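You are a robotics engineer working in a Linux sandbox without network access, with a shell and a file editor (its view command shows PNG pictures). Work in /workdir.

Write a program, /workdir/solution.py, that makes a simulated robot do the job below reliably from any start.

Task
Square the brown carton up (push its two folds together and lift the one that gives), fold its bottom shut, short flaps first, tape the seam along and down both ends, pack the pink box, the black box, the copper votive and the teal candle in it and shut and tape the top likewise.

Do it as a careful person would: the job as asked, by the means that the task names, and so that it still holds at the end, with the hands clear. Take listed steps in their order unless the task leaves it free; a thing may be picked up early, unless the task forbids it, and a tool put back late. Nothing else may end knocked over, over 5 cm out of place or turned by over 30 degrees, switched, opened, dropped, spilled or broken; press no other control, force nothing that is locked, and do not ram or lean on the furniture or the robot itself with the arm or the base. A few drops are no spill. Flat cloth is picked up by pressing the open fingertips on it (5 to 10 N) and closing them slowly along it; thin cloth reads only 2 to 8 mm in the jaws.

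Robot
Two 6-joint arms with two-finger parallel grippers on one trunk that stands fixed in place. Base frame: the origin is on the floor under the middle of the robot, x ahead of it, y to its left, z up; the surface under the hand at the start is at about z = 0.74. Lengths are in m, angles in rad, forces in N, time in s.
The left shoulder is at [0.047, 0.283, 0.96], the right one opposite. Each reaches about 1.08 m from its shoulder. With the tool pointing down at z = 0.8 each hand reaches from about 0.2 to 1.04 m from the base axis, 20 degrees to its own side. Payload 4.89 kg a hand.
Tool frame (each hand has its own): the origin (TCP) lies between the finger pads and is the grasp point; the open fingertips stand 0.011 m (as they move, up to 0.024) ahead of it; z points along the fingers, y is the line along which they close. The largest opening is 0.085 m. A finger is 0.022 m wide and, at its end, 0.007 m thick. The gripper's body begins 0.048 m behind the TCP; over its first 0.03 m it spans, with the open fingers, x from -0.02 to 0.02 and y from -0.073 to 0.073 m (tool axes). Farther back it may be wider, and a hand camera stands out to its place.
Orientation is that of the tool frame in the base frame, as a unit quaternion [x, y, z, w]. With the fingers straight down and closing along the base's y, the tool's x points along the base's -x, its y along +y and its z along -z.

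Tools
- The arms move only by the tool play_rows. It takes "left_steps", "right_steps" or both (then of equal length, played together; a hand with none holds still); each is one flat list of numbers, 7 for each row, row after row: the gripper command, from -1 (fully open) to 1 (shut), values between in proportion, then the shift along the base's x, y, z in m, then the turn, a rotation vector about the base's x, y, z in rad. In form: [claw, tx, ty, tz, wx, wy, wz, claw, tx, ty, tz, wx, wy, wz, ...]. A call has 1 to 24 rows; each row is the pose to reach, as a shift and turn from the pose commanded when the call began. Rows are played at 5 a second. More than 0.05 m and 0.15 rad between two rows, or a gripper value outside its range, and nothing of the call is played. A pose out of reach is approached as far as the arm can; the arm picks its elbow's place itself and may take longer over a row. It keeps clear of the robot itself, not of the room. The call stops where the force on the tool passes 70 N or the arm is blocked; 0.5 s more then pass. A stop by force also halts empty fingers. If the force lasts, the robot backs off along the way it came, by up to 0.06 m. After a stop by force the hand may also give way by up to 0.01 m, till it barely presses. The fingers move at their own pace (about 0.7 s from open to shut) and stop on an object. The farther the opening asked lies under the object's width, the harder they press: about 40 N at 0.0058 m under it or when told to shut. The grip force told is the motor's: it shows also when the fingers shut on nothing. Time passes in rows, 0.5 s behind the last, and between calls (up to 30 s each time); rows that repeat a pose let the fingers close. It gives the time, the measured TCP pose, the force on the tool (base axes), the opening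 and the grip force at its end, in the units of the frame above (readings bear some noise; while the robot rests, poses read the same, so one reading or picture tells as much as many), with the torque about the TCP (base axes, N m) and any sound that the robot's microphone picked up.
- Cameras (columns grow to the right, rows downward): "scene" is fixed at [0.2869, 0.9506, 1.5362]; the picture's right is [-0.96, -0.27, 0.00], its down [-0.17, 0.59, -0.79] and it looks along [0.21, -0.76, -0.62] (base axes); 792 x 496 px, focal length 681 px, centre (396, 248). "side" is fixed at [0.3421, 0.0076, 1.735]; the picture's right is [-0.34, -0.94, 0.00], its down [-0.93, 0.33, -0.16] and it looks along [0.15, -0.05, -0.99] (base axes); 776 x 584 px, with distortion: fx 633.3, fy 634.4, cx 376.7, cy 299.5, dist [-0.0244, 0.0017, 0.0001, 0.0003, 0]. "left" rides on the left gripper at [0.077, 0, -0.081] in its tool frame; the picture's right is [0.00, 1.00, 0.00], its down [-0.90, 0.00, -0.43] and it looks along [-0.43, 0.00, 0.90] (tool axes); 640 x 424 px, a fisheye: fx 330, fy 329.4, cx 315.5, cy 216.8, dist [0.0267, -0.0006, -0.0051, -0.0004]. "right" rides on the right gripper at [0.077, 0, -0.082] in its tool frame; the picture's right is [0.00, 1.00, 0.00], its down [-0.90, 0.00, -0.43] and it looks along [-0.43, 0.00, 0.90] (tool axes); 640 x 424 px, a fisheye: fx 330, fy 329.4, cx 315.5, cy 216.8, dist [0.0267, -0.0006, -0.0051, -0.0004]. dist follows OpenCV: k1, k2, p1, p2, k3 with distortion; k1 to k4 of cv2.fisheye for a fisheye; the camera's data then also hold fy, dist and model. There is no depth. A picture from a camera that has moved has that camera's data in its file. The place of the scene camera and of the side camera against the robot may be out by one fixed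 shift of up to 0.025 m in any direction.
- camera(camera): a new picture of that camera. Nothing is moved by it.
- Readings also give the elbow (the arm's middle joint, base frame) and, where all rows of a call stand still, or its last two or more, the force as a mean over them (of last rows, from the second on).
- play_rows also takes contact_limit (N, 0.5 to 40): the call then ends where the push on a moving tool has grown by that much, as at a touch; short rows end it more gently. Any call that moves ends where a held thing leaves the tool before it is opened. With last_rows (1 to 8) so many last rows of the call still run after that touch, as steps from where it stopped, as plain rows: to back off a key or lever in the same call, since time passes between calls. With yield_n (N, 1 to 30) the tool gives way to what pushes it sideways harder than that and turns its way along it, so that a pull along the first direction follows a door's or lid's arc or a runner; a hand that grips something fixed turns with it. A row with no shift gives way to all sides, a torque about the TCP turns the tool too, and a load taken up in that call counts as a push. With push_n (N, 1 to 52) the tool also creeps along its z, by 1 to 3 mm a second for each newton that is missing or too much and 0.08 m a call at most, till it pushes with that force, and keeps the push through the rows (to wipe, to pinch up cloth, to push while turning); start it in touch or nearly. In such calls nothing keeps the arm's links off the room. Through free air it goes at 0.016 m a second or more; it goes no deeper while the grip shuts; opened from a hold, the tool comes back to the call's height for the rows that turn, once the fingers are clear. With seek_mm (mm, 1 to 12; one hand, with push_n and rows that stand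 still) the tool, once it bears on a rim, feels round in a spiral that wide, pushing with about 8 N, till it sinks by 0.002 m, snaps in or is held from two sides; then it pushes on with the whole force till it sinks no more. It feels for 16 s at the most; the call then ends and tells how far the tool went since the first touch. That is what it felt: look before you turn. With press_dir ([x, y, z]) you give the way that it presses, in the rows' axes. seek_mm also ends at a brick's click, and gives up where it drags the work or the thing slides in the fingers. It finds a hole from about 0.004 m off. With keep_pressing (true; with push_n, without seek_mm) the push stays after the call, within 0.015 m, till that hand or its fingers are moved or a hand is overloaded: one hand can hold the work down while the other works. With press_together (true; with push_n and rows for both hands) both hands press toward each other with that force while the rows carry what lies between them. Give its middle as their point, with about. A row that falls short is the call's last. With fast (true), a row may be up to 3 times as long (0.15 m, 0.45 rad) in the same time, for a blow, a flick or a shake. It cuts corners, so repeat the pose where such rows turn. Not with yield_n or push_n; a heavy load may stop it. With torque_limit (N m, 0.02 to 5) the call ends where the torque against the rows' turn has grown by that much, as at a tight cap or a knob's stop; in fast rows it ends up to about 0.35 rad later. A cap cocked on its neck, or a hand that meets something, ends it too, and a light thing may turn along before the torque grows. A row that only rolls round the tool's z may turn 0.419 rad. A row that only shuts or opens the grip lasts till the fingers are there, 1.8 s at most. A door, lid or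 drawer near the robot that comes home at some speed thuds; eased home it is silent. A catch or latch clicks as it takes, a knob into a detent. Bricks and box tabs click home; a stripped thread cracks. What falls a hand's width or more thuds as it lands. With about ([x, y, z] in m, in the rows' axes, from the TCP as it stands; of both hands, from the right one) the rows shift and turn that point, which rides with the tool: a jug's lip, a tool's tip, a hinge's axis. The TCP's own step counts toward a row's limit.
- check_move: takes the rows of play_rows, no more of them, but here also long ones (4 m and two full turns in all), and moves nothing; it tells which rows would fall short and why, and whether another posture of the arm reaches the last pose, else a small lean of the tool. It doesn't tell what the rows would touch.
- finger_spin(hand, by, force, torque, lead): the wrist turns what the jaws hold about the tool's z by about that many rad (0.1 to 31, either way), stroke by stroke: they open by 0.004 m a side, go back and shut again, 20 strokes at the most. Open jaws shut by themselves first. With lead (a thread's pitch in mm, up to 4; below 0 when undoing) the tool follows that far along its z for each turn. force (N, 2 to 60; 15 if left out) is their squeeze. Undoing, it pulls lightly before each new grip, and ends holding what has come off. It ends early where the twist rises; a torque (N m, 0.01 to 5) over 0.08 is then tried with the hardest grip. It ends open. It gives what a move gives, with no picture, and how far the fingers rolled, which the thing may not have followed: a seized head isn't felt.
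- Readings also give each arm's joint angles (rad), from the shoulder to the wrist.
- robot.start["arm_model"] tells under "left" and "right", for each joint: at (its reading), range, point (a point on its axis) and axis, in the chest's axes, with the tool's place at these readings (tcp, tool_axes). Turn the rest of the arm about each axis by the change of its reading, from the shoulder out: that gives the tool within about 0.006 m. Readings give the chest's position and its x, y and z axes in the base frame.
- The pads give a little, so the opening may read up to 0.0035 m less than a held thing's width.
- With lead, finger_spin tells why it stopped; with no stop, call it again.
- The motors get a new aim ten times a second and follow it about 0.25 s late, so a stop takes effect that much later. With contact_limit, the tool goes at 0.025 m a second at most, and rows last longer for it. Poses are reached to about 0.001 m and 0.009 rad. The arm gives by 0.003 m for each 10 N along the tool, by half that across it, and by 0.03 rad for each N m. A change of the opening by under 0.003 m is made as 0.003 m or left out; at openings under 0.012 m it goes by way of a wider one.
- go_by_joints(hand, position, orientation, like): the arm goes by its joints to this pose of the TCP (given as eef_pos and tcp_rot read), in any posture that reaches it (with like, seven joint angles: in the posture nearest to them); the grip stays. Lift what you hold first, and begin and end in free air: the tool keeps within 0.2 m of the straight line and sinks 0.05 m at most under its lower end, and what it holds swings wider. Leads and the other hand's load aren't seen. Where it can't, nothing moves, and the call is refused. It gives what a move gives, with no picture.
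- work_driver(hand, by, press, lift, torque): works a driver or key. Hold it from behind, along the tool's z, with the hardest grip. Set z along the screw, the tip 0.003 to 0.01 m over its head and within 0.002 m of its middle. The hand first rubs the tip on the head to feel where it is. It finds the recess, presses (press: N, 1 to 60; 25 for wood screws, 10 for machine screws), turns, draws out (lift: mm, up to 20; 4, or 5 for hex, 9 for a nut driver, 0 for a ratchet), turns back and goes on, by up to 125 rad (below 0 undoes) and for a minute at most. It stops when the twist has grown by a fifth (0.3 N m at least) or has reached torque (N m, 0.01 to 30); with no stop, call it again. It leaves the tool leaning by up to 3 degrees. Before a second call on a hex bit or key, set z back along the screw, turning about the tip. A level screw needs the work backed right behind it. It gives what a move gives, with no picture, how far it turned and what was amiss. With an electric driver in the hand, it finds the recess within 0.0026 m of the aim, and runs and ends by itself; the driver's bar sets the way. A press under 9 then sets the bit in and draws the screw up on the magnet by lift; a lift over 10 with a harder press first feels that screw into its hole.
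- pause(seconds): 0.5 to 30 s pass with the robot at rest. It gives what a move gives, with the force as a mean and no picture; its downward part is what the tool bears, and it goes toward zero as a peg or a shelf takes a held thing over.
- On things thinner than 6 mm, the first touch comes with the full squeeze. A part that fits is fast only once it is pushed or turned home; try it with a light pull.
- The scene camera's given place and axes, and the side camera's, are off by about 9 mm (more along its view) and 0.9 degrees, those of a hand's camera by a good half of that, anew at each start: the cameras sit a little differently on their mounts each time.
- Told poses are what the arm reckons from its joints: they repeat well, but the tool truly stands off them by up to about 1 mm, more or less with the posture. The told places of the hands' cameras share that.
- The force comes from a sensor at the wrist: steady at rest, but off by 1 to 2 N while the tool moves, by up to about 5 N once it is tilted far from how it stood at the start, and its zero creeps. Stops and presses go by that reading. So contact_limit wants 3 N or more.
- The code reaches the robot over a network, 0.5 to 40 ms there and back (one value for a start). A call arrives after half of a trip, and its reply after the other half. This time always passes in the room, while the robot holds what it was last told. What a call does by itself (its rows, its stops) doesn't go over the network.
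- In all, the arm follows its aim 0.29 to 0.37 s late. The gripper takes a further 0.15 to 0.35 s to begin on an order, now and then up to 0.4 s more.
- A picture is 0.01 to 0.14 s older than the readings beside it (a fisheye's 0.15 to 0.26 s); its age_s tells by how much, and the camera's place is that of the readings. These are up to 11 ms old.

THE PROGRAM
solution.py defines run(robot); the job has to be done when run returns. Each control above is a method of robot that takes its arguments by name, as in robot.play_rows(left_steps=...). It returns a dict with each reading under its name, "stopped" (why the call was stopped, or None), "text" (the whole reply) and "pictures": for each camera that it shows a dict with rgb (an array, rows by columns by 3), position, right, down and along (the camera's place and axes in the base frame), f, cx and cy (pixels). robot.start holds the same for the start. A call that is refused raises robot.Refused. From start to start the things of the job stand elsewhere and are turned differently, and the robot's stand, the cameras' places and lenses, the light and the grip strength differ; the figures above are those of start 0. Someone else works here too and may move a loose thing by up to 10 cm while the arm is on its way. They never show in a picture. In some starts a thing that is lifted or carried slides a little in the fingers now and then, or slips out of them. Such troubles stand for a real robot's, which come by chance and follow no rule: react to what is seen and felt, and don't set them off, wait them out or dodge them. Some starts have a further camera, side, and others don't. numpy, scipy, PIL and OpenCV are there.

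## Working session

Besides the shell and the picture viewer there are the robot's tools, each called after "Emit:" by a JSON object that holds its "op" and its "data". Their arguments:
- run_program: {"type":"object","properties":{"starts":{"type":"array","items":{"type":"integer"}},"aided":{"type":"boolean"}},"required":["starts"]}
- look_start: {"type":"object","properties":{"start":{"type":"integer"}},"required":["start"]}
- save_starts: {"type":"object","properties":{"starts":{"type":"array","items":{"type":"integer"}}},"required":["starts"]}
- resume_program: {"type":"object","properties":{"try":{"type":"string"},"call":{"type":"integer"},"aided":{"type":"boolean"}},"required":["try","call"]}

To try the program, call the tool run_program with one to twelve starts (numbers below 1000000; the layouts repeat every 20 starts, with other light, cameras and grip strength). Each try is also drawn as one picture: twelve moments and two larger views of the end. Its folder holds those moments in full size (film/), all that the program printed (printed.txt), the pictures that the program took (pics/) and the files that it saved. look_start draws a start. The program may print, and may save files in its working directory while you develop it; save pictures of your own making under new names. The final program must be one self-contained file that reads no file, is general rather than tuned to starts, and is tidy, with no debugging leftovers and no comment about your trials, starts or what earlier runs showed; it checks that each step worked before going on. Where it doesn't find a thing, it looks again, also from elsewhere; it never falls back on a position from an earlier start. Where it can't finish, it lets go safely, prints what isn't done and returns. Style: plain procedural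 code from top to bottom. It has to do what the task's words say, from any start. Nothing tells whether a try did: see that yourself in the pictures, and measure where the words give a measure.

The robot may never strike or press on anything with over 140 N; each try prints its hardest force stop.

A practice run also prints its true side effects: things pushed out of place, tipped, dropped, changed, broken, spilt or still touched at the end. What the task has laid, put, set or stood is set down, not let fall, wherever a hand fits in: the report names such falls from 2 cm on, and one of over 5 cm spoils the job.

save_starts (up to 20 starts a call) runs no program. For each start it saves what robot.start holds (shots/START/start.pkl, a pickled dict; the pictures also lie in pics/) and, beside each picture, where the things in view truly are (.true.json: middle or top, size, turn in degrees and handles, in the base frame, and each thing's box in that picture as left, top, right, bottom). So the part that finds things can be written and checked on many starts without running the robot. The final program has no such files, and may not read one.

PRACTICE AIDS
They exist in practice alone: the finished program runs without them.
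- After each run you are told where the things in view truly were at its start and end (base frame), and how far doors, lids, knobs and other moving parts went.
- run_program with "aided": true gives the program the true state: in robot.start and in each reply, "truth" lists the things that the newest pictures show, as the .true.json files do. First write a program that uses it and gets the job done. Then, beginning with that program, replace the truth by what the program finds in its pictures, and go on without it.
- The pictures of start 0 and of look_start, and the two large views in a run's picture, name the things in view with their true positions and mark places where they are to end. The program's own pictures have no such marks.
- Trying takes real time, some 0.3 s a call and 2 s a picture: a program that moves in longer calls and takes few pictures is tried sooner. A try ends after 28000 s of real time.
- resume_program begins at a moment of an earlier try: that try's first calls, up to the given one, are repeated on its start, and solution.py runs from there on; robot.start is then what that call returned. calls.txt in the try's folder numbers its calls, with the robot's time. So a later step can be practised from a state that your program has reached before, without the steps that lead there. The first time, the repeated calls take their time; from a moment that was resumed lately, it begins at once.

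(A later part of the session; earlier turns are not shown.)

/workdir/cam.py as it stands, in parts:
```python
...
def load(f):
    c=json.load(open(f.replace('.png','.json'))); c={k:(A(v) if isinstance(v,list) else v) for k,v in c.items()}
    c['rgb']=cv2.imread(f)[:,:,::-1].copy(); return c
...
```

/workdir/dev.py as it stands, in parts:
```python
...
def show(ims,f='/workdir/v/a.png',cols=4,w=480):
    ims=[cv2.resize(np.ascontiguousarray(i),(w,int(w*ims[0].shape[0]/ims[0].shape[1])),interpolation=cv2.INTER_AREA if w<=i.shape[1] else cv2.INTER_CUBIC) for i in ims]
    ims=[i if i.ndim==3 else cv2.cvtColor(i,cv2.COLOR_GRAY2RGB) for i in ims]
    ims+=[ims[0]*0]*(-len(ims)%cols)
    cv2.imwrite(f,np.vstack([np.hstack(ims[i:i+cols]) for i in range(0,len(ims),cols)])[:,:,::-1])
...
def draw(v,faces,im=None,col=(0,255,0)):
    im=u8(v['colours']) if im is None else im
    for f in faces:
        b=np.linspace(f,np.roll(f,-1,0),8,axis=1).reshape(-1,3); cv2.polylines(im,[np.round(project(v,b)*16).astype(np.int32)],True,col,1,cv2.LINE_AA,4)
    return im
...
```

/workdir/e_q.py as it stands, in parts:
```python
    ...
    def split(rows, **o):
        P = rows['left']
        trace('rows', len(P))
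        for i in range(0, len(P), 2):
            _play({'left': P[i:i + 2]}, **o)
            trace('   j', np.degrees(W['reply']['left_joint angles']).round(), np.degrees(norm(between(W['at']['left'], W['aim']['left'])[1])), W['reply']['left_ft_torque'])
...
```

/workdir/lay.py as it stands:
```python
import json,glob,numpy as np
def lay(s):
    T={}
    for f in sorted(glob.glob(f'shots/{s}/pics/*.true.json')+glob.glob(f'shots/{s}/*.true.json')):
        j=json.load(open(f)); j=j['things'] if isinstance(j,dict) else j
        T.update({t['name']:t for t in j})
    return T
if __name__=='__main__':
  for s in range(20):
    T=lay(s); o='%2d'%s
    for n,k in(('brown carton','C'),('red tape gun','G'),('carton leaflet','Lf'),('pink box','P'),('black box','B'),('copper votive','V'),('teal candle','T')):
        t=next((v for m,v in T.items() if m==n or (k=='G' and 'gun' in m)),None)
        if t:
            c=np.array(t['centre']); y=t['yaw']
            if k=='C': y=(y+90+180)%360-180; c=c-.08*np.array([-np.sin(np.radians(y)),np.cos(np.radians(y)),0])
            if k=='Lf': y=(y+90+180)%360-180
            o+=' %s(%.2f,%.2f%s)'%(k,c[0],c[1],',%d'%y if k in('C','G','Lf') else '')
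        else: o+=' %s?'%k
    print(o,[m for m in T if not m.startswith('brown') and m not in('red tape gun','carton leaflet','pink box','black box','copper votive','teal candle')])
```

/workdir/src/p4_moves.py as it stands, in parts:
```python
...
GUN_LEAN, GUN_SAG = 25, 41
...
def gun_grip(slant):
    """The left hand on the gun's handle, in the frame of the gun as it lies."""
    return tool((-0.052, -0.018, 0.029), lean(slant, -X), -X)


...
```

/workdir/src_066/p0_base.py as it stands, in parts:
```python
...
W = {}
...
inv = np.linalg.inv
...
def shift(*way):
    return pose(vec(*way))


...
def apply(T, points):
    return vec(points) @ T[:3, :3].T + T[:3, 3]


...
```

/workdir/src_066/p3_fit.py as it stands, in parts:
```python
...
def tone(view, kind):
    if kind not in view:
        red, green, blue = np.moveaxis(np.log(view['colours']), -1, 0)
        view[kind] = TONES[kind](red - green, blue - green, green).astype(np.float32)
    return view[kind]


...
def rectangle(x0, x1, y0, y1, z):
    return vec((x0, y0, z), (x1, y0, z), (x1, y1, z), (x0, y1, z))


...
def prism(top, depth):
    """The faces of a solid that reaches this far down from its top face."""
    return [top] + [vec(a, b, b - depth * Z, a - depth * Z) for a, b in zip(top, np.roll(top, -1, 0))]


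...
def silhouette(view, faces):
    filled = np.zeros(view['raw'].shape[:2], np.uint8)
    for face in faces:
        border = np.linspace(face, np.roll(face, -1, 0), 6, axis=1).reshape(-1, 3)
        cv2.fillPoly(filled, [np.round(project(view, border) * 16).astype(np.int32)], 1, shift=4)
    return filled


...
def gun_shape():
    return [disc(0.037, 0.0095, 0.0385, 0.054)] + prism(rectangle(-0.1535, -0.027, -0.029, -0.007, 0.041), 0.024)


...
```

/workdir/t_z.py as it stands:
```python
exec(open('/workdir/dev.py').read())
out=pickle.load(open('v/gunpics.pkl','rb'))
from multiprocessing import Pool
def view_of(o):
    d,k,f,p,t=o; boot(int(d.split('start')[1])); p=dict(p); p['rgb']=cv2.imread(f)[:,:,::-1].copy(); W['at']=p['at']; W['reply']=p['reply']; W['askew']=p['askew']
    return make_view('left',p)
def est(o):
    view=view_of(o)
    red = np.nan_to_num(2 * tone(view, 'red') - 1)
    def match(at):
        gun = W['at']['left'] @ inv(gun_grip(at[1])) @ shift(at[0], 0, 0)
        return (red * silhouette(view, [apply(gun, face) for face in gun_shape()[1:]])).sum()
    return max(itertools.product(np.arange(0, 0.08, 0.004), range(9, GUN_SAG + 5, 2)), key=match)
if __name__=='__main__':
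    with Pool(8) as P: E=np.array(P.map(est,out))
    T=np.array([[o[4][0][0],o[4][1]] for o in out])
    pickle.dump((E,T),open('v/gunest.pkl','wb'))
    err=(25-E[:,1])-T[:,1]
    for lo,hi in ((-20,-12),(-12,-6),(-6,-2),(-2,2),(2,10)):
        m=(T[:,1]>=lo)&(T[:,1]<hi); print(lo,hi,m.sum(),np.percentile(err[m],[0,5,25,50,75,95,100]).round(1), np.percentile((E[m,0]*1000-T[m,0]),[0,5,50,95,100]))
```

```bash
cd /workdir && cat > t_aa.py <<'E'
exec(open('/workdir/t_z.py').read().split("if __name__")[0])
E,T=pickle.load(open('v/gunest.pkl','rb'))
err=(25-E[:,1])-T[:,1]
pick=list(np.flatnonzero((abs(T[:,1])<1)&(abs(err)<2))[[0,40,80]])+list(np.flatnonzero((abs(T[:,1]+10)<2))[[0,8,16]])+list(np.argsort(-err)[[0,10,25]])
ims=[]
for i in pick:
    v=view_of(out[i]); gun=W['at']['left']@inv(gun_grip(25-T[i,1]))@shift(T[i,0]/1000,0,0)
    im=draw(v,[apply(gun,f) for f in gun_shape()],np.ascontiguousarray(v['raw']) if v['raw'].dtype==np.uint8 else None)
    cv2.putText(im,'%s %d tw %.0f sl %.0f err %.0f'%(out[i][0],out[i][1],T[i,1],T[i,0],err[i]),(5,20),0,.6,(255,255,0),2); ims.append(im)
show(ims,cols=3,w=600)
E
python3 t_aa.py
```

```text
Traceback (most recent call last):
  File "/workdir/t_aa.py", line 4, in <module>
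    pick=list(np.flatnonzero((abs(T[:,1])<1)&(abs(err)<2))[[0,40,80]])+list(np.flatnonzero((abs(T[:,1]+10)<2))[[0,8,16]])+list(np.argsort(-err)[[0,10,25]])
              ~~~~~~~~~~~~~~~~~~~~~~~~~~~~~~~~~~~~~~~~~~~~^^^^^^^^^^^
IndexError: index 80 is out of bounds for axis 0 with size 68
```

View /workdir/v/a.png

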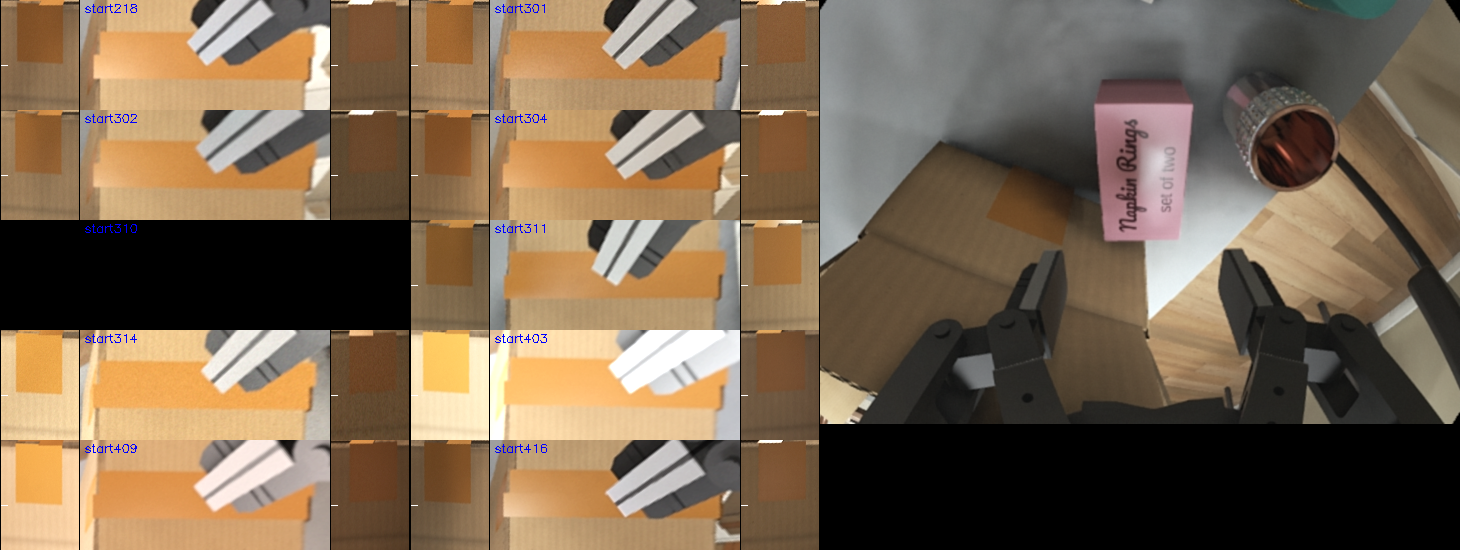

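```bash
cd /workdir && sed -i 's/\[\[0,40,80\]\]/[[0,30,60]]/' t_aa.py && python3 t_aa.py
```

```text
(no output)
```

View /workdir/v/a.png

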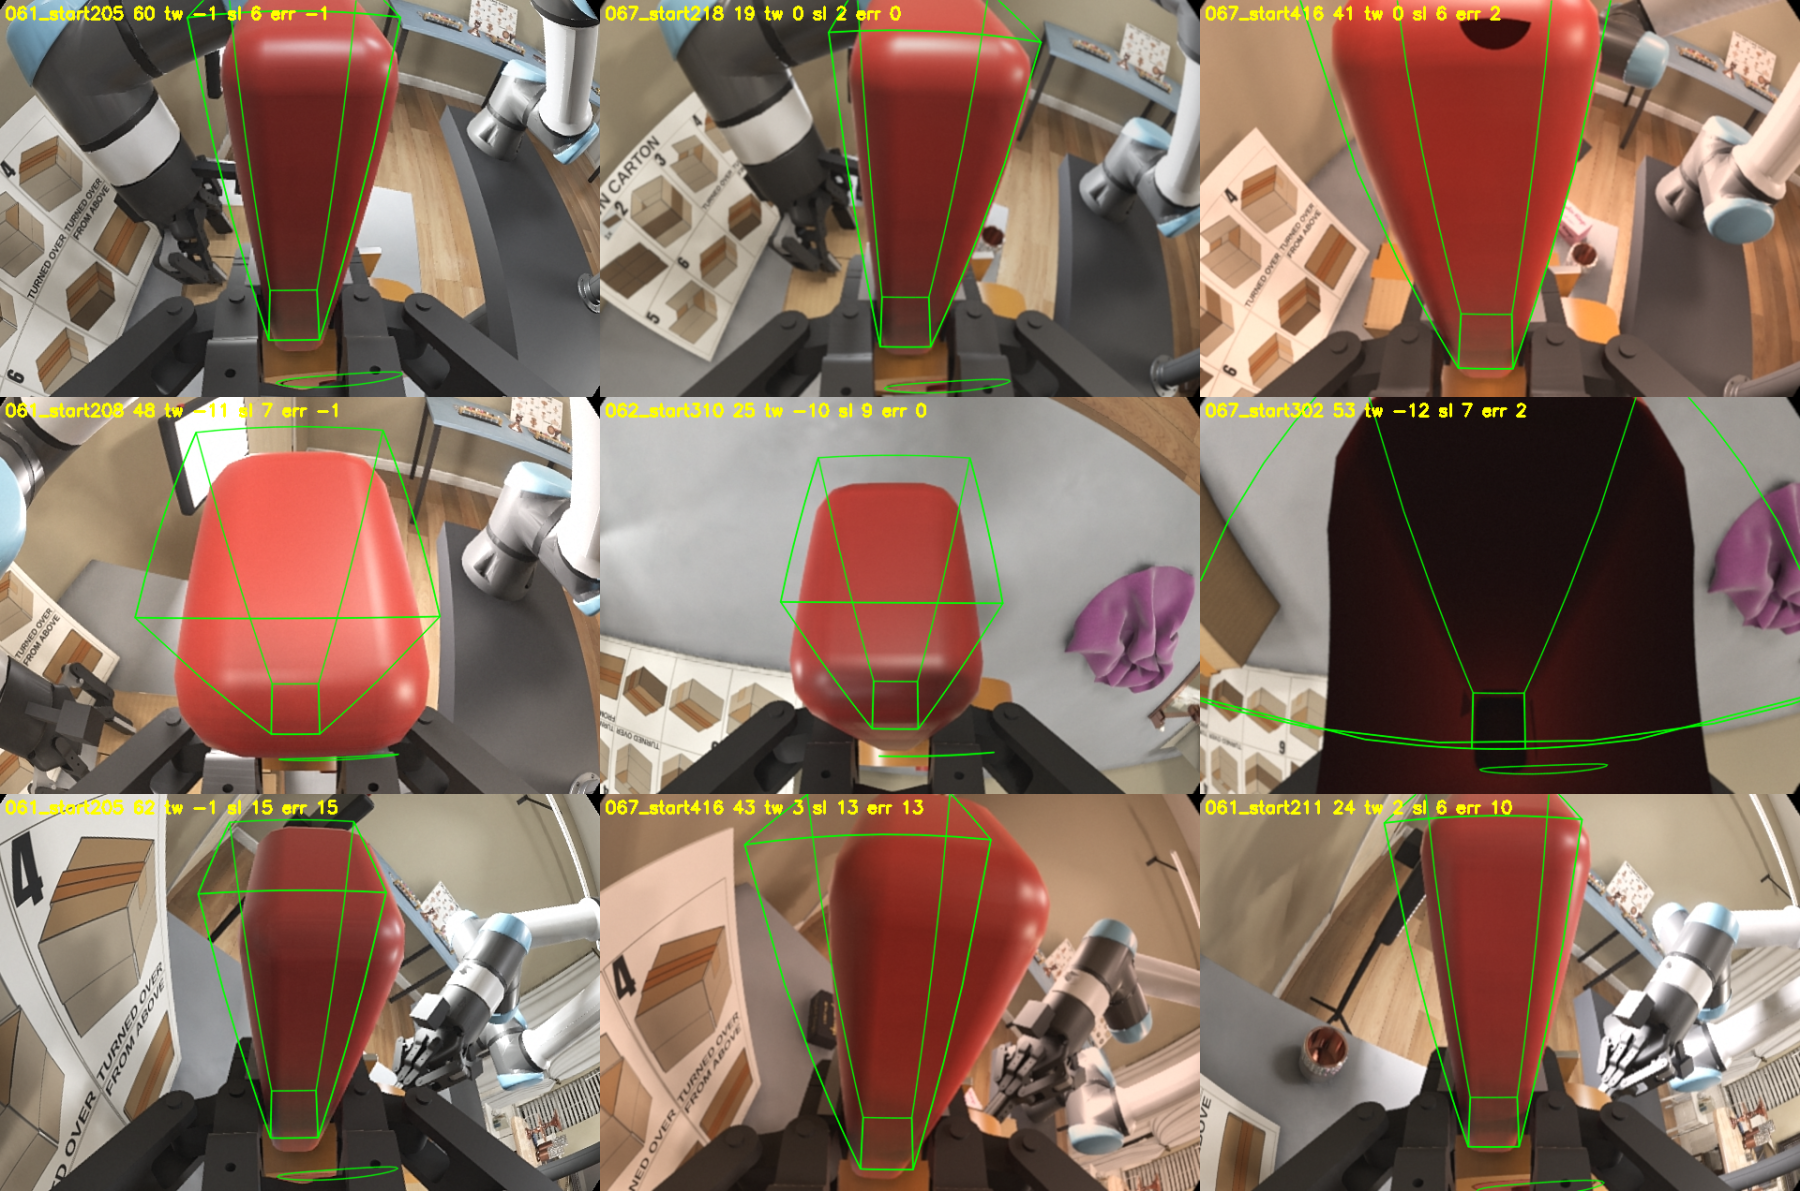

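```bash
cd /workdir && cat src/p2_see.py | sed -n 1,110p | grep -n "def tone" -A14; grep -n "def tone" -B12 -A14 src/p3_fit.py; cat > t_ab.py <<'E'
exec(open('/workdir/t_z.py').read().split("if __name__")[0])
res=[]
def mask(o): return np.nan_to_num(tone(view_of(o),'red'))>0.5
for a,b in zip(out,out[1:]):
    if a[0]==b[0] and b[1]==a[1]+1 and 1<b[4][3]-a[4][3]<150 and abs(a[4][1])<3.5:
        A,B=mask(a),mask(b); res.append((b[4][1]-a[4][1],b[4][0][0]-a[4][0][0],b[4][2]-a[4][2],(A&B).sum()/(A|B).sum(),A.sum()/1000))
res=np.array(sorted(res)); np.set_printoptions(precision=2,threshold=10000)
print(len(res)); print(res[(abs(res[:,1])<2.5)|(res[:,0]<-2.5)])
E
python3 t_ab.py
```

```text
15-    'card': lambda r, b, l: ramp((r - b) * (1 + 2 * ramp(l, 0.3, 0.6)), 0.08, 0.38) * ramp(-b - 0.5 * r, -0.06, 0.03),
16-    'red': lambda r, b, l: ramp(r + 0.6 * b, 0.1, 0.55) * ramp(b, 0.3, 0.1),
17-    'pink': lambda r, b, l: ramp(r + b, 0.03, 0.13) * ramp(b, -0.03, 0.02) * ramp(l, -0.6, -0.3),
18-    'teal': lambda r, b, l: ramp(-r, 0.08, 0.38) * ramp(b, 0.2, 0.1),
19-    'black': lambda r, b, l: np.maximum(ramp(-l, 0.15, 0.65), ramp(printed(l), 0.03, 0.1)) * ramp(np.abs(r + b / 2), 0.15, 0.07),
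20-    'copper': lambda r, b, l: ramp(r, 0.05, 0.25) * ramp(r + b, -0.04, 0.06) * ramp(b, 0.03, -0.02) * ramp(r, 0.8, 0.65),
21-    'grey': lambda r, b, l: ramp(np.hypot(r, b), 0.2, 0.08) * ramp(l, -0.7, -0.35),
22-    'paper': lambda r, b, l: ramp(l, 0.0, 0.25) * ramp(np.abs(r - b), 0.33, 0.22),
23-    'any': lambda r, b, l: np.dstack([2.5 * r, 2.5 * b, l]),
24-}
25-
26-
27:def tone(view, kind):
28-    if kind not in view:
29-        red, green, blue = np.moveaxis(np.log(view['colours']), -1, 0)
30-        view[kind] = TONES[kind](red - green, blue - green, green).astype(np.float32)
31-    return view[kind]
32-
33-
34-def contrast(inner, outer, kind):
35-    return np.tanh(2 * norm(inner - outer, axis=-1)) if kind == 'any' else inner - outer
36-
37-
38-def rectangle(x0, x1, y0, y1, z):
39-    return vec((x0, y0, z), (x1, y0, z), (x1, y1, z), (x0, y1, z))
40-
41-
173
[[-19.8    4.     3.4    0.31  31.7 ]
 [-18.8    1.     4.1    0.39  42.26]
 [-17.8    3.     4.5    0.38  32.16]
 [-17.7    2.     2.3    0.42  45.93]
 [-17.5    2.     7.4    0.26  47.06]
 [-17.3    3.     2.1    0.44  38.49]
 [-16.9    2.     4.9    0.35  29.03]
 [-16.7    3.     6.4    0.29  53.12]
 [-16.4    2.     4.8    0.33  52.81]
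 [-16.4    3.     1.6    0.46  35.03]
 [-16.3    3.     2.4    0.44  37.2 ]
 [-16.3    3.     2.8    0.41  38.58]
 [-16.2    2.     1.1    0.46  41.96]
 [-16.2    2.     5.8    0.38  38.14]
 [-16.2    3.     1.6    0.46  42.27]
 [-16.2    3.     2.6    0.44  46.31]
 [-16.1    2.     3.2    0.4   40.57]
 [-16.     4.     5.6    0.32  52.97]
 [-15.9    2.     2.6    0.44  37.99]
 [-15.8    3.     5.6    0.38  39.31]
 [-15.8    4.     0.6    0.43  36.2 ]
 [-15.7    2.     1.6    0.46  35.29]
 [-15.7    3.     1.8    0.41  46.82]
 [-15.6    2.     1.7    0.45  39.36]
 [-15.6    2.     2.1    0.46  41.97]
 [-15.6    3.     2.1    0.48  34.86]
 [-15.6    3.     2.3    0.48  34.61]
 [-15.6    3.     2.7    0.44  37.87]
 [-15.5    2.     0.8    0.47  41.99]
 [-15.4    2.     2.2    0.5   36.31]
 [-15.3    2.     1.6    0.51  34.39]
 [-15.3    2.     3.     0.5   35.26]
 [-15.3    3.     2.2    0.43  38.73]
 [-15.1    2.     2.3    0.45  41.33]
 [-15.1    2.     2.1    0.46  38.51]
 [-15.1    3.     2.3    0.45  37.6 ]
 [-15.     2.     1.6    0.47  42.88]
 [-14.9    2.     2.8    0.44  37.72]
 [-14.9    5.     5.     0.36  38.65]
 [-14.8    2.     4.2    0.41  39.43]
 [-14.5    4.     1.7    0.41  32.24]
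 [-14.2    2.     4.8    0.34  53.9 ]
 [-14.2    4.     0.7    0.48  53.47]
 [-14.2    2.     1.9    0.54  69.3 ]
 [-14.     0.     3.5    0.48  54.03]
 [-14.     1.     4.     0.42  39.97]
 [-13.4    3.     2.4    0.44  35.01]
 [-13.4    3.     2.1    0.44  49.91]
 [-13.3    2.     2.3    0.56  71.45]
 [-13.2    2.     3.9    0.42  24.99]
 [-13.     2.     2.3    0.56  73.02]
 [-13.     2.     2.3    0.58  74.42]
 [-13.     3.     4.3    0.4   27.12]
 [-12.9    3.     1.9    0.51  57.39]
 [-12.7    2.     3.5    0.5   45.49]
 [-12.5    2.     0.9    0.58  76.19]
 [-12.5    2.     2.     0.56  73.1 ]
 [-12.5    2.     2.4    0.51  41.96]
 [-11.7    2.     2.8    0.44  27.69]
 [-11.3    3.     1.1    0.46  30.08]
 [-11.2    3.     1.9    0.53  41.06]
 [-11.     1.     1.7    0.54  46.22]
 [-11.     3.     1.7    0.54  41.44]
 [-10.5    3.     0.5    0.43  22.36]
 [ -9.5    2.     0.9    0.5   27.3 ]
 [ -8.4    5.     0.6    0.46  22.18]
 [ -8.2    2.     1.6    0.67  42.48]
 [ -6.3    6.     0.     0.51  21.88]
 [ -5.8    8.    -0.1    0.45  22.28]
 [ -5.8    0.     4.1    0.53  49.34]
 [ -5.8    3.     1.     0.57  27.39]
 [ -5.7    1.     1.4    0.78  33.81]
 [ -5.4   10.     0.     0.49  24.7 ]
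 [ -5.3    1.     0.6    0.78  41.75]
 [ -5.     1.     4.     0.54  47.84]
 [ -4.9    1.     3.     0.56  25.84]
 [ -4.6    4.     2.2    0.69  40.97]
 [ -3.     9.    -2.5    0.19  15.54]
 [ -2.7    1.     1.1    0.85  42.2 ]
 [ -2.     0.     2.4    0.75  34.84]
 [ -1.8   -1.     1.8    0.77  35.74]
 [ -1.8    0.     0.9    0.86  77.27]
 [ -1.4    1.     1.3    0.85  39.12]
 [ -0.8   -1.     1.6    0.79  31.43]
 [ -0.6    0.     1.6    0.83  41.  ]
 [ -0.4    0.     1.1    0.86  38.98]
 [ -0.3    1.     1.     0.85  39.05]
 [  0.     2.    -0.4    0.72  29.01]
 [  0.2    2.    -0.9    0.52  22.53]
 [  0.5    2.    -1.2    0.71  31.88]
 [  0.6    2.    -1.5    0.61  22.96]
 [  0.7    0.    -0.8    0.54  21.27]
 [  0.7    1.    -1.     0.56  24.42]
 [  0.8    2.    -1.9    0.62  26.31]
 [  0.8    2.    -1.4    0.66  24.17]
 [  0.8    2.    -1.3    0.26  16.93]
 [  0.9    0.    -0.5    0.69  31.58]
 [  1.     2.    -0.5    0.66  38.53]
 [  1.     2.    -1.7    0.65  28.42]
 [  1.2    1.    -0.8    0.28  16.32]
 [  1.2    2.    -2.4    0.63  31.8 ]
 [  1.3    1.    -1.8    0.38  19.51]
 [  1.4    0.    -1.6    0.49  21.14]
 [  1.4    1.    -1.9    0.72  27.86]
 [  1.4    1.    -1.7    0.41  20.01]
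 [  1.4    2.    -1.8    0.79  31.91]
 [  1.6    1.    -1.4    0.48  18.11]
 [  1.6    0.    -1.2    0.48  24.49]
 [  1.6    1.    -1.3    0.75  34.46]
 [  1.6    1.    -0.7    0.72  53.64]
 [  1.7    1.    -1.4    0.71  54.69]
 [  1.7    1.    -1.5    0.43  49.49]
 [  1.8    2.    -0.7    0.49  21.27]
 [  1.8    1.    -1.5    0.55  20.14]
 [  1.8    1.    -1.3    0.37  19.57]
 [  1.9    0.    -1.5    0.46  26.52]
 [  1.9    0.    -1.3    0.7   61.26]
 [  1.9    2.    -1.7    0.68  29.37]
 [  1.9    1.    -1.5    0.43  52.4 ]
 [  2.    -2.    -0.3    0.58  38.82]
 [  2.     0.    -1.1    0.71  62.04]
 [  2.     0.    -0.7    0.51  21.11]
 [  2.     1.    -0.9    0.2   11.65]
 [  2.2    1.    -1.     0.68  42.09]
 [  2.2    2.    -1.5    0.2   12.12]
 [  2.3    0.    -1.4    0.44  25.66]
 [  2.9    1.    -1.9    0.41  54.58]
 [  2.9    1.    -1.4    0.19  12.22]
 [  4.5    0.    -1.4    0.24  14.45]
 [  8.1   -2.    -0.6    0.46  21.63]]
```

```bash
cd /workdir && grep -n "def make_view" -A32 src/p2_see.py; cat > t_ab.py <<'E'
exec(open('/workdir/t_z.py').read().split("if __name__")[0])
res=[]
def mask(o):
    r,g,b=np.moveaxis(cv2.blur(cv2.imread(o[2])[:,:,::-1].astype(np.float32),(5,5))+3,-1,0)
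    return (r>1.6*g)&(r*b>1.5*g*g)
ims=[]
for a,b in zip(out,out[1:]):
    if a[0]==b[0] and b[1]==a[1]+1 and 1<b[4][3]-a[4][3]<150 and abs(a[4][1])<3.5:
        A,B=mask(a),mask(b); res.append((b[4][1]-a[4][1],b[4][0][0]-a[4][0][0],b[4][2]-a[4][2],(A&B).sum()/(A|B).sum(),A.sum()/1000))
        if abs(res[-1][0])<2 and abs(res[-1][1])<2.5: ims.append((res[-1][3],np.hstack([cv2.imread(a[2])[:,:,::-1],cv2.imread(b[2])[:,:,::-1],np.dstack([A,B,B]).astype(np.uint8)*255])))
res=np.array(sorted(res)); np.set_printoptions(precision=2,threshold=10000)
for lo,hi in ((-20,-12),(-12,-8),(-8,-4),(-4,-2),(-2,1),(1,2.5),(2.5,10)):
    m=(res[:,0]>=lo)&(res[:,0]<hi)&((abs(res[:,1])<2.5)|(res[:,0]<-4)); print(lo,hi,m.sum(),np.percentile(res[m,3],[0,10,50,90,100]))
ims.sort(key=lambda x:x[0]); show([i[1] for i in ims[:4]+ims[-2:]],cols=2,w=900)
E
python3 t_ab.py
```

```text
42:def make_view(hand, picture):
43-    """A picture with its colours balanced on the grey table, and nan where the robot is in the way."""
44-    view = {'hand': hand, 'told': camera_pose(picture), 'dist': picture['dist'], 'raw': picture['rgb'],
45-            'focal': vec(picture['f'], picture['fy']), 'centre': vec(picture['cx'], picture['cy'])}
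46-    hidden = (cv2.blur(picture['rgb'].max(2), (5, 5)) < 3).astype(np.uint8)
47-    for other in HANDS:
48-        for ball in arm_balls(other, solve_joints(other, W['at'][other]), opening(other)):
49-            local = apply(inv(view['told']), ball[:3])
50-            if local[2] > max(ball[3], 0.2 * norm(local)):
51-                size = 1.15 * np.arcsin(ball[3] / norm(local)) * picture['f'] + 14
52-                cv2.circle(hidden, project(view, ball[:3]).astype(int), int(size), 1, -1)
53-    colours = cv2.GaussianBlur(picture['rgb'].astype(np.float32), (0, 0), 0.6) + 1
54-    colours[hidden > 0] = np.nan
55-    seen = colours[::3, ::3].reshape(-1, 3)
56-    seen = seen[(seen[:, 1] > 70) & (seen.max(1) < 235)]
57-    tints = np.log(seen / seen[:, 1:2])
58-    tint = np.zeros(3)
59-    for width in (0.2, 0.12, 0.08, 0.05):
60-        near = norm(tints - tint, axis=1) < width
61-        tint = np.median(tints[near], 0) if near.sum() > 200 else tint
62-    level = np.median(seen[near, 1]) if near.sum() > 200 else 140
63-    view['colours'] = (colours / np.exp(tint) / level).astype(np.float32)
64-    return view
65-
66-
67-def look(hand):
68-    reply = W['robot'].camera(camera=hand)
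69-    note(reply)
70-    return make_view(hand, reply['pictures'][hand])
71-
72-
73-def calibrate(views):
74-    """Find how each camera truly sits on its hand, from spots that several pictures show."""
-20 -12 58 [0.24 0.28 0.34 0.38 0.42]
-12 -8 9 [0.39 0.39 0.45 0.55 0.61]
-8 -4 10 [0.49 0.52 0.59 0.7  0.74]
-4 -2 1 [0.76 0.76 0.76 0.76 0.76]
-2 1 19 [0.65 0.69 0.8  0.83 0.87]
1 2.5 28 [0.74 0.78 0.83 0.86 0.87]
2.5 10 4 [0.68 0.71 0.78 0.8  0.81]
```

View /workdir/v/a.png

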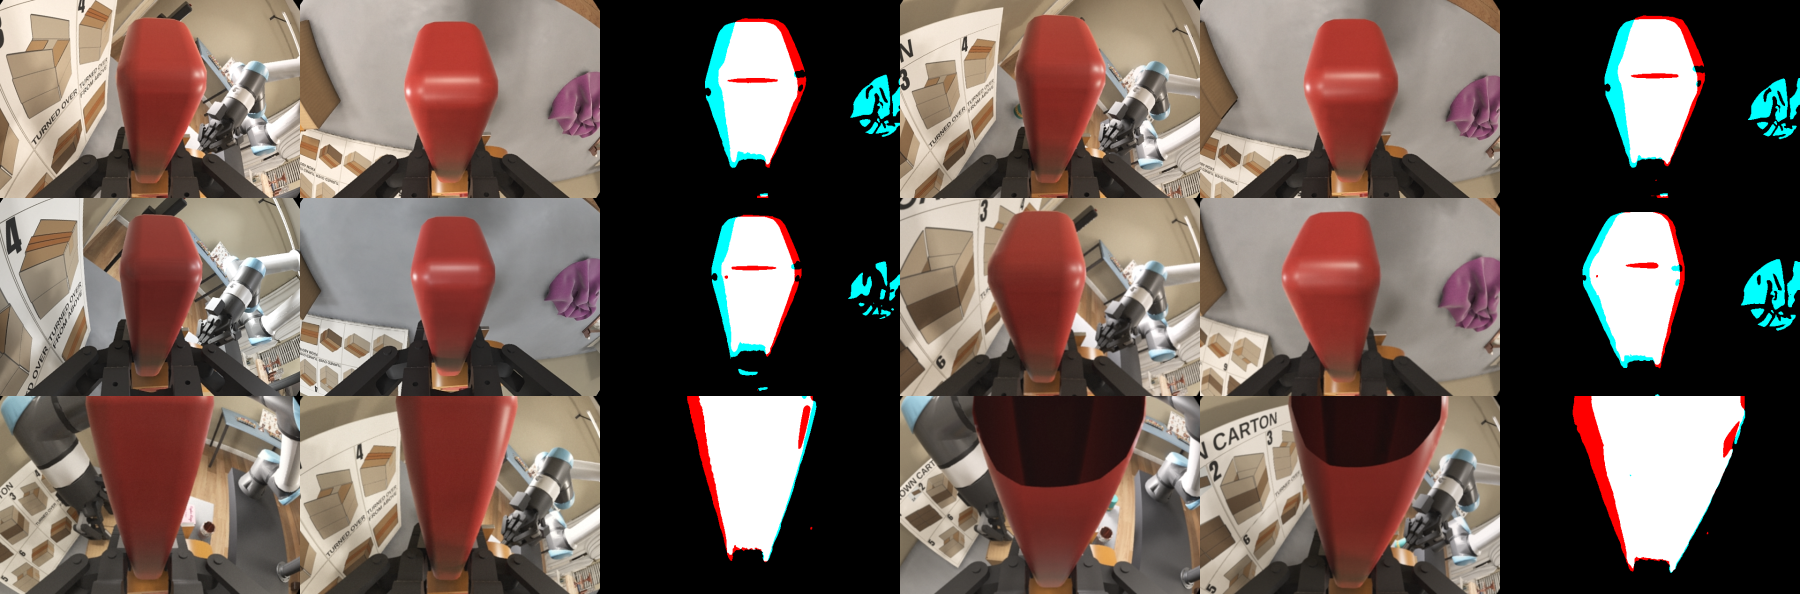

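```bash
cd /workdir && cat > t_ac.py <<'E'
exec(open('/workdir/t_z.py').read().split("if __name__")[0])
def est(o):
    view=view_of(o)
    r,g,b=np.moveaxis(cv2.blur(view['raw'].astype(np.float32),(5,5))+3,-1,0)
    red=np.where((r>1.6*g)&(r*b>1.5*g*g),1,-1)
    S=prism(rectangle(-0.150, -0.027, -0.0285, -0.0075, 0.041), 0.024)
    def match(at):
        gun = W['at']['left'] @ inv(gun_grip(at[1])) @ shift(at[0], 0, 0)
        return (red * silhouette(view, [apply(gun, face) for face in S])).sum()
    return max(itertools.product(np.arange(0, 0.06, 0.003), range(13, GUN_SAG + 5, 2)), key=match)
if __name__=='__main__':
    with Pool(2) as P: E=np.array(P.map(est,out))
    T=np.array([[o[4][0][0],o[4][1],o[4][2]] for o in out])
    pickle.dump((E,T),open('v/gunest.pkl','wb'))
    err=(25-E[:,1])-T[:,1]
    for lo,hi in ((-20,-12),(-12,-6),(-6,-2),(-2,2),(2,10)):
        m=(T[:,1]>=lo)&(T[:,1]<hi); print(lo,hi,m.sum(),np.percentile(err[m],[0,5,25,50,75,95,100]).round(1), np.percentile((E[m,0]*1000-T[m,0]),[0,5,50,95,100]))
    m=(abs(T[:,1])<2)&(abs(T[:,2])<1.5); print(m.sum(),np.percentile(err[m],[0,5,25,50,75,95,100]).round(1), np.percentile((E[m,0]*1000-T[m,0]),[0,5,50,95,100]))
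E
time python3 t_ac.py
```

```text
-20 -12 53 [-5.8 -5.1 -4.5 -3.9 -2.4  0.5  1.2] [-4.  -2.8  1.   3.4  5. ]
-12 -6 29 [-8.6 -8.2 -6.4 -4.7 -3.6 -2.2  1.6] [-4.  -1.6  1.   5.   5. ]
-6 -2 19 [-6.5 -4.3 -2.6 -1.7  0.6  2.2  2.5] [-3. -3.  0.  2.  2.]
-2 2 243 [-7.2 -3.7 -2.  -0.2  1.8  5.4 11.5] [-6.  -4.9  0.   3.   7. ]
2 10 41 [-25.6  -4.1   1.2   5.6   8.6   9.8  10. ] [-7. -6. -1.  5. 36.]
194 [-3.8 -3.2 -1.8 -0.2  1.5  4.   9. ] [-5.   -3.35  0.    3.    7.  ]
real	1m1.083s
user	1m53.616s
sys	0m2.077s
```

```bash
cd /workdir && for s in 301 416 310 409 311; do echo == $s; grep -v "^ *[0-9.]* *\. " runs/067_start$s/log.txt | grep -E "=====  *[49]|wall|tape|near,|gun off" | grep -v " pic " | cut -c1-90 | awk '{printf "%s; ", $0} /near,|=====/{print ""}' | sed 's/  */ /g; s/\[[-0-9.]*, [-0-9.]*, [-0-9.]*\]//g' | cut -c1-900 | head -5; done
```

```text
== 301
 237.8 ===== 4 tape its bottom; 
 261.9 gun off [ 0. -0. -0.] twist 0.7 lean 0.1 ; 261.9 gun off [ 0. -0. -0.] twist 1.3 lean -0.1 ; 280.2 wall -0.122 11 4.551 1; 281.9 wall -0.122 11 4.626 2; 288.1 tape heard 2 0 True; 295.9 tape heard 2 0 True; 315.5 tape heard 6 0 True; 329.9 wall 0.116 11 2.996 2; 331.7 wall 0.116 11 4.707 3; 331.7 tape heard 3 0 True; 335.1 near, top, beyond, far -0.122 0.009 0.131 0.116; 
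 335.1 tape heard 0 0 False; 339.1 gun off [ 7. -4. 2.] twist 1.9 lean -3.6 ; 347.9 gun off [ 8. -1. -16.] twist -16.9 lean 0.5 ; 392.0 gun off [ 0. -1. -1.] twist 1.2 lean -0.4 ; 392.0 gun off [ 0. -1. 0.] twist 1.2 lean -0.6 ; 411.6 wall -0.12 11 4.415 1; 413.3 wall -0.12 11 4.081 2; 419.6 tape heard 1 0 True; 441.5 tape heard 9 0 True; 458.3 wall 0.119 11 4.225 1; 460.1 wall 0.119 11 4.683 2; 460.1 tape heard 2 0 True; 463.5 near, top, beyond, far -0.12 0.01 0.134 0.119; 
 463.5 tape heard 1 0 True; 467.4 gun off [ 8. -3. 2.] twist 2.1 lean -3.2 ; 479.3 gun off [ 10. -1. -12.] twist -14.0 lean -0.0 ; 823.7 ===== 9 tape its top; 
 851.7 gun off [ 0. -1. -1.] twist 0.7 lean -0.7 ; 851.7 gun off [ 0. -1. -1.] twist 1.3 lean -0.8 ; 870.3 wall -0.122 11 5.227 1; 871.9 wall -0.122 11 4.604 2; 878.1 tape heard 1 0 True; 887.0 tape heard 3 0 True; 906.7 tape heard 5 0 True; 919.9 wall 0.116 11 2.813 2; 921.7 wall 0.116 11 4.144 3; 921.7 tape heard 3 0 True; 925.1 near, top, beyond, far -0.122 0.007 0.129 0.116; 
== 416
 193.0 ===== 4 tape its bottom; 
 221.2 gun off [ 7. -1. 1.] twist 2.0 lean -0.5 ; 221.2 gun off [ 7. -1. 1.] twist 2.6 lean -0.6 ; 242.7 wall -0.119 11 4.228 0; 244.5 wall -0.119 11 3.445 1; 250.9 tape heard 1 0 True; 257.7 tape heard 3 0 True; 279.7 tape heard 6 0 True; 296.3 wall 0.121 11 3.346 1; 298.2 wall 0.121 11 2.657 1; 298.2 tape heard 1 0 True; 301.6 near, top, beyond, far -0.119 0.012 0.139 0.121; 
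 301.6 tape heard 0 0 False; 305.2 gun off [16. -8. 5.] twist 3.9 lean -7.0 ; 314.5 gun off [ 19. -0. -14.] twist -14.6 lean -0.0 ; 360.5 gun off [ 6. -0. -1.] twist 1.3 lean 0.1 ; 360.5 gun off [ 6. -0. -1.] twist 1.3 lean 0.1 ; 380.6 wall -0.122 11 4.379 0; 382.5 wall -0.122 11 3.64 1; 388.8 tape heard 1 0 True; 416.6 tape heard 10 0 True; 430.6 wall 0.122 11 2.865 1; 432.5 wall 0.122 11 2.722 2; 432.5 tape heard 2 0 True; 436.0 near, top, beyond, far -0.122 0.012 0.138 0.122; 
 436.0 tape heard 0 0 False; 439.5 gun off [17. -9. 3.] twist 2.6 lean -7.3 ; 449.0 gun off [ 19. -1. -15.] twist -14.9 lean 0.1 ; 540.4 gun off [ 6. -1. -0.] twist 0.5 lean -0.7 ; 540.4 gun off [ 6. -1. -0.] twist 0.5 lean -0.7 ; 563.0 wall -0.119 11 4.452 0; 564.8 wall -0.119 11 3.246 1; 571.1 tape heard 1 0 True; 594.3 tape heard 9 0 True; 610.6 wall 0.126 11 3.604 2; 612.4 wall 0.126 11 3.303 2; 612.4 tape heard 2 0 True; 615.9 near, top, beyond, far -0.119 0.012 0.139 0.126; 
 615.9 tape heard 1 0 True; 620.1 gun off [13. -7. 4.] twist 3.4 lean -5.6 ; 631.0 gun off [ 17. -0. -11.] twist -12.6 lean -0.0 ; 923.2 ===== 9 tape its top; 
== 310
 263.4 ===== 4 tape its bottom; 
 290.3 gun off [ 5. -0. 1.] twist -0.1 lean -0.4 ; 290.3 gun off [ 5. -0. 1.] twist -0.1 lean -0.4 ; 309.4 wall -0.12 11 5.596 0; 311.3 wall -0.12 11 4.5 0; 311.3 tape did not catch; 326.6 wall -0.12 8 6.811 0; 328.5 wall -0.12 8 5.629 1; 334.9 tape heard 1 0 True; 346.6 tape heard 0 0 False; 346.6 gun off [13. -1. 0.] twist -5.9 lean -0.5 ; 357.5 gun off [13. -1. -1.] twist -7.4 lean -0.1 ; 397.8 gun off [ 5. -1. 2.] twist 0.8 lean -0.5 ; 397.8 gun off [ 5. -1. 2.] twist 0.8 lean -0.5 ; 418.3 wall -0.119 11 5.262 0; 420.2 wall -0.119 11 4.648 1; 426.4 tape heard 1 0 True; 433.1 tape heard 0 0 False; 433.1 gun off [11. -1.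 -2.] twist -5.5 lean -0.5 ; 443.3 gun off [11. -0. -7.] twist -11.2 lean -0.1 ; 490.5 gun off [ 5. -1. 1.] twist 0.7 lean -0.5 ; 490.5 gun off [ 5. -1. 1.] twist 0.7 lean -0.5 ; 512.1 wall -0.117 11 4.273 0; 514.0 wall -0.117 11 3.948 1; 520.2 tape heard 1 0 True; 527.
 574.8 tape heard 0 0 False; 578.8 gun off [13. -5. 2.] twist 0.9 lean -4.1 ; 589.5 gun off [16. 0. -9.] twist -12.1 lean 0.2 ; 634.9 gun off [ 4. -1. 2.] twist 0.5 lean -0.3 ; 634.9 gun off [ 4. -0. 1.] twist -0.1 lean -0.2 ; 657.1 wall -0.119 11 6.102 0; 658.9 wall -0.119 11 5.613 0; 658.9 tape did not catch; 676.1 wall -0.12 11 5.231 0; 678.0 wall -0.12 11 4.811 1; 684.4 tape heard 1 0 True; 714.5 tape heard 4 1 False; 714.5 gun off [13. -4. 3.] twist -3.1 lean -2.7 ; 725.1 gun off [14. 0. -3.] twist -8.0 lean 0.3 ; STEPS[4] = ('tape its bottom', lambda: checked(BOTTOM_UP)); tape_seam(hinge); File "solution.py", line 1975, in tape_seam; raise Stuck('the tape does not hold'); <run_path>.Stuck: the tape does not hold; 
== 409
 293.8 ===== 4 tape its bottom; 
 320.8 gun off [ 4. -0. -0.] twist 0.9 lean -0.2 ; 320.8 gun off [ 5. -0. -0.] twist 0.9 lean -0.3 ; 337.9 wall -0.124 11 6.236 1; 339.7 wall -0.124 11 5.259 2; 346.1 tape heard 1 0 True; 353.0 tape heard 2 0 True; 374.2 tape heard 6 0 True; 386.5 wall 0.122 11 4.963 1; 388.3 wall 0.122 11 4.591 2; 388.3 tape heard 2 0 True; 391.7 near, top, beyond, far -0.124 0.011 0.132 0.122; 
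 391.7 tape heard 1 0 True; 395.7 gun off [11. -3. 1.] twist 1.5 lean -2.6 ; 407.2 gun off [ 13. -1. -11.] twist -13.4 lean 0.2 ; 688.3 ===== 9 tape its top; 
 716.4 gun off [ 5. -0. -1.] twist 0.2 lean -0.4 ; 716.4 gun off [ 5. -0. 0.] twist 0.7 lean -0.6 ; 733.8 wall -0.125 11 7.038 0; 735.4 wall -0.125 11 6.3 0; 735.4 tape did not catch; 752.1 wall -0.121 11 6.435 1; 753.7 wall -0.121 11 6.359 2; 760.1 tape heard 1 0 True; 769.1 tape heard 0 0 False; 769.1 gun off [15. -0. -3.] twist -4.7 lean -0.6 ; 782.5 gun off [16. -0. -9.] twist -11.6 lean 0.3 ; 822.2 gun off [ 6. -0. -1.] twist 1.0 lean -0.3 ; 822.2 gun off [ 6. -0. -1.] twist 1.0 lean -0.1 ; 839.6 wall -0.124 11 6.252 7; 841.2 wall -0.124 11 5.619 8; 847.5 tape heard 1 0 True; 856.7 tape heard 3 0 True; 880.4 tape heard 6 0 True; 893.8 wall 0.124 11 5.292 1; 895.6 wall 0.124 11 5.059 2; 895.6 tape heard 2 0 True; 899.0 near, top, beyond, far -0.124 0.012 0.136 0.124; 
 899.0 tape heard 2 1 False; 903.0 gun off [15. -2. -1.] twist 0.3 lean -1.6 ; 912.7 gun off [ 19. -0. -14.] twist -14.2 lean 0.1 ; 981.1 gun off [ 8. -0. 0.] twist 0.1 lean -0.7 ; 981.1 gun off [ 8. -0. 0.] twist 0.1 lean -0.7 ; 1001.5 wall -0.122 11 5.92 2; 1003.1 wall -0.122 11 5.447 3; 1009.3 tape heard 1 0 True; 1035.0 tape heard 9 0 True; 1048.4 wall 0.122 11 4.815 2; 1050.2 wall 0.122 11 4.424 3; 1050.2 tape heard 3 0 True; 1053.6 near, top, beyond, far -0.122 0.011 0.135 0.122; 
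== 311
 291.2 ===== 4 tape its bottom; 
 318.0 gun off [ 4. -1. 3.] twist 0.4 lean -0.7 ; 318.0 gun off [ 3. -0. 3.] twist 0.4 lean 0.0 ; 339.3 wall -0.121 11 5.972 0; 341.2 wall -0.121 11 4.61 1; 347.6 tape heard 1 0 True; 355.9 tape heard 3 0 True; 378.1 tape heard 6 0 True; 393.8 wall 0.121 11 5.079 1; 395.7 wall 0.121 11 5.215 2; 395.7 tape heard 2 0 True; 399.2 near, top, beyond, far -0.121 0.011 0.135 0.121; 
 399.2 tape heard 1 0 True; 403.5 gun off [11. -4. 4.] twist 0.7 lean -3.0 ; 415.7 gun off [ 11. 0. -10.] twist -13.3 lean 0.5 ; 
```

```bash
cd /workdir && cat > t_ad.py <<'E'
exec(open('/workdir/dev.py').read())
D=glob.glob('runs/070*310')[0]; P=pickle.load(open(D+'/views.pkl','rb')); fs=[f for f in sorted(glob.glob(D+'/pics/*.png')) if '/000_' not in f][-len(P):]
show([cv2.imread(fs[i])[:,:,::-1][0:400,200:792] for i in (10,12,13,14)],cols=2,w=900)
E
python3 t_ad.py
```

```text
(no output)
```

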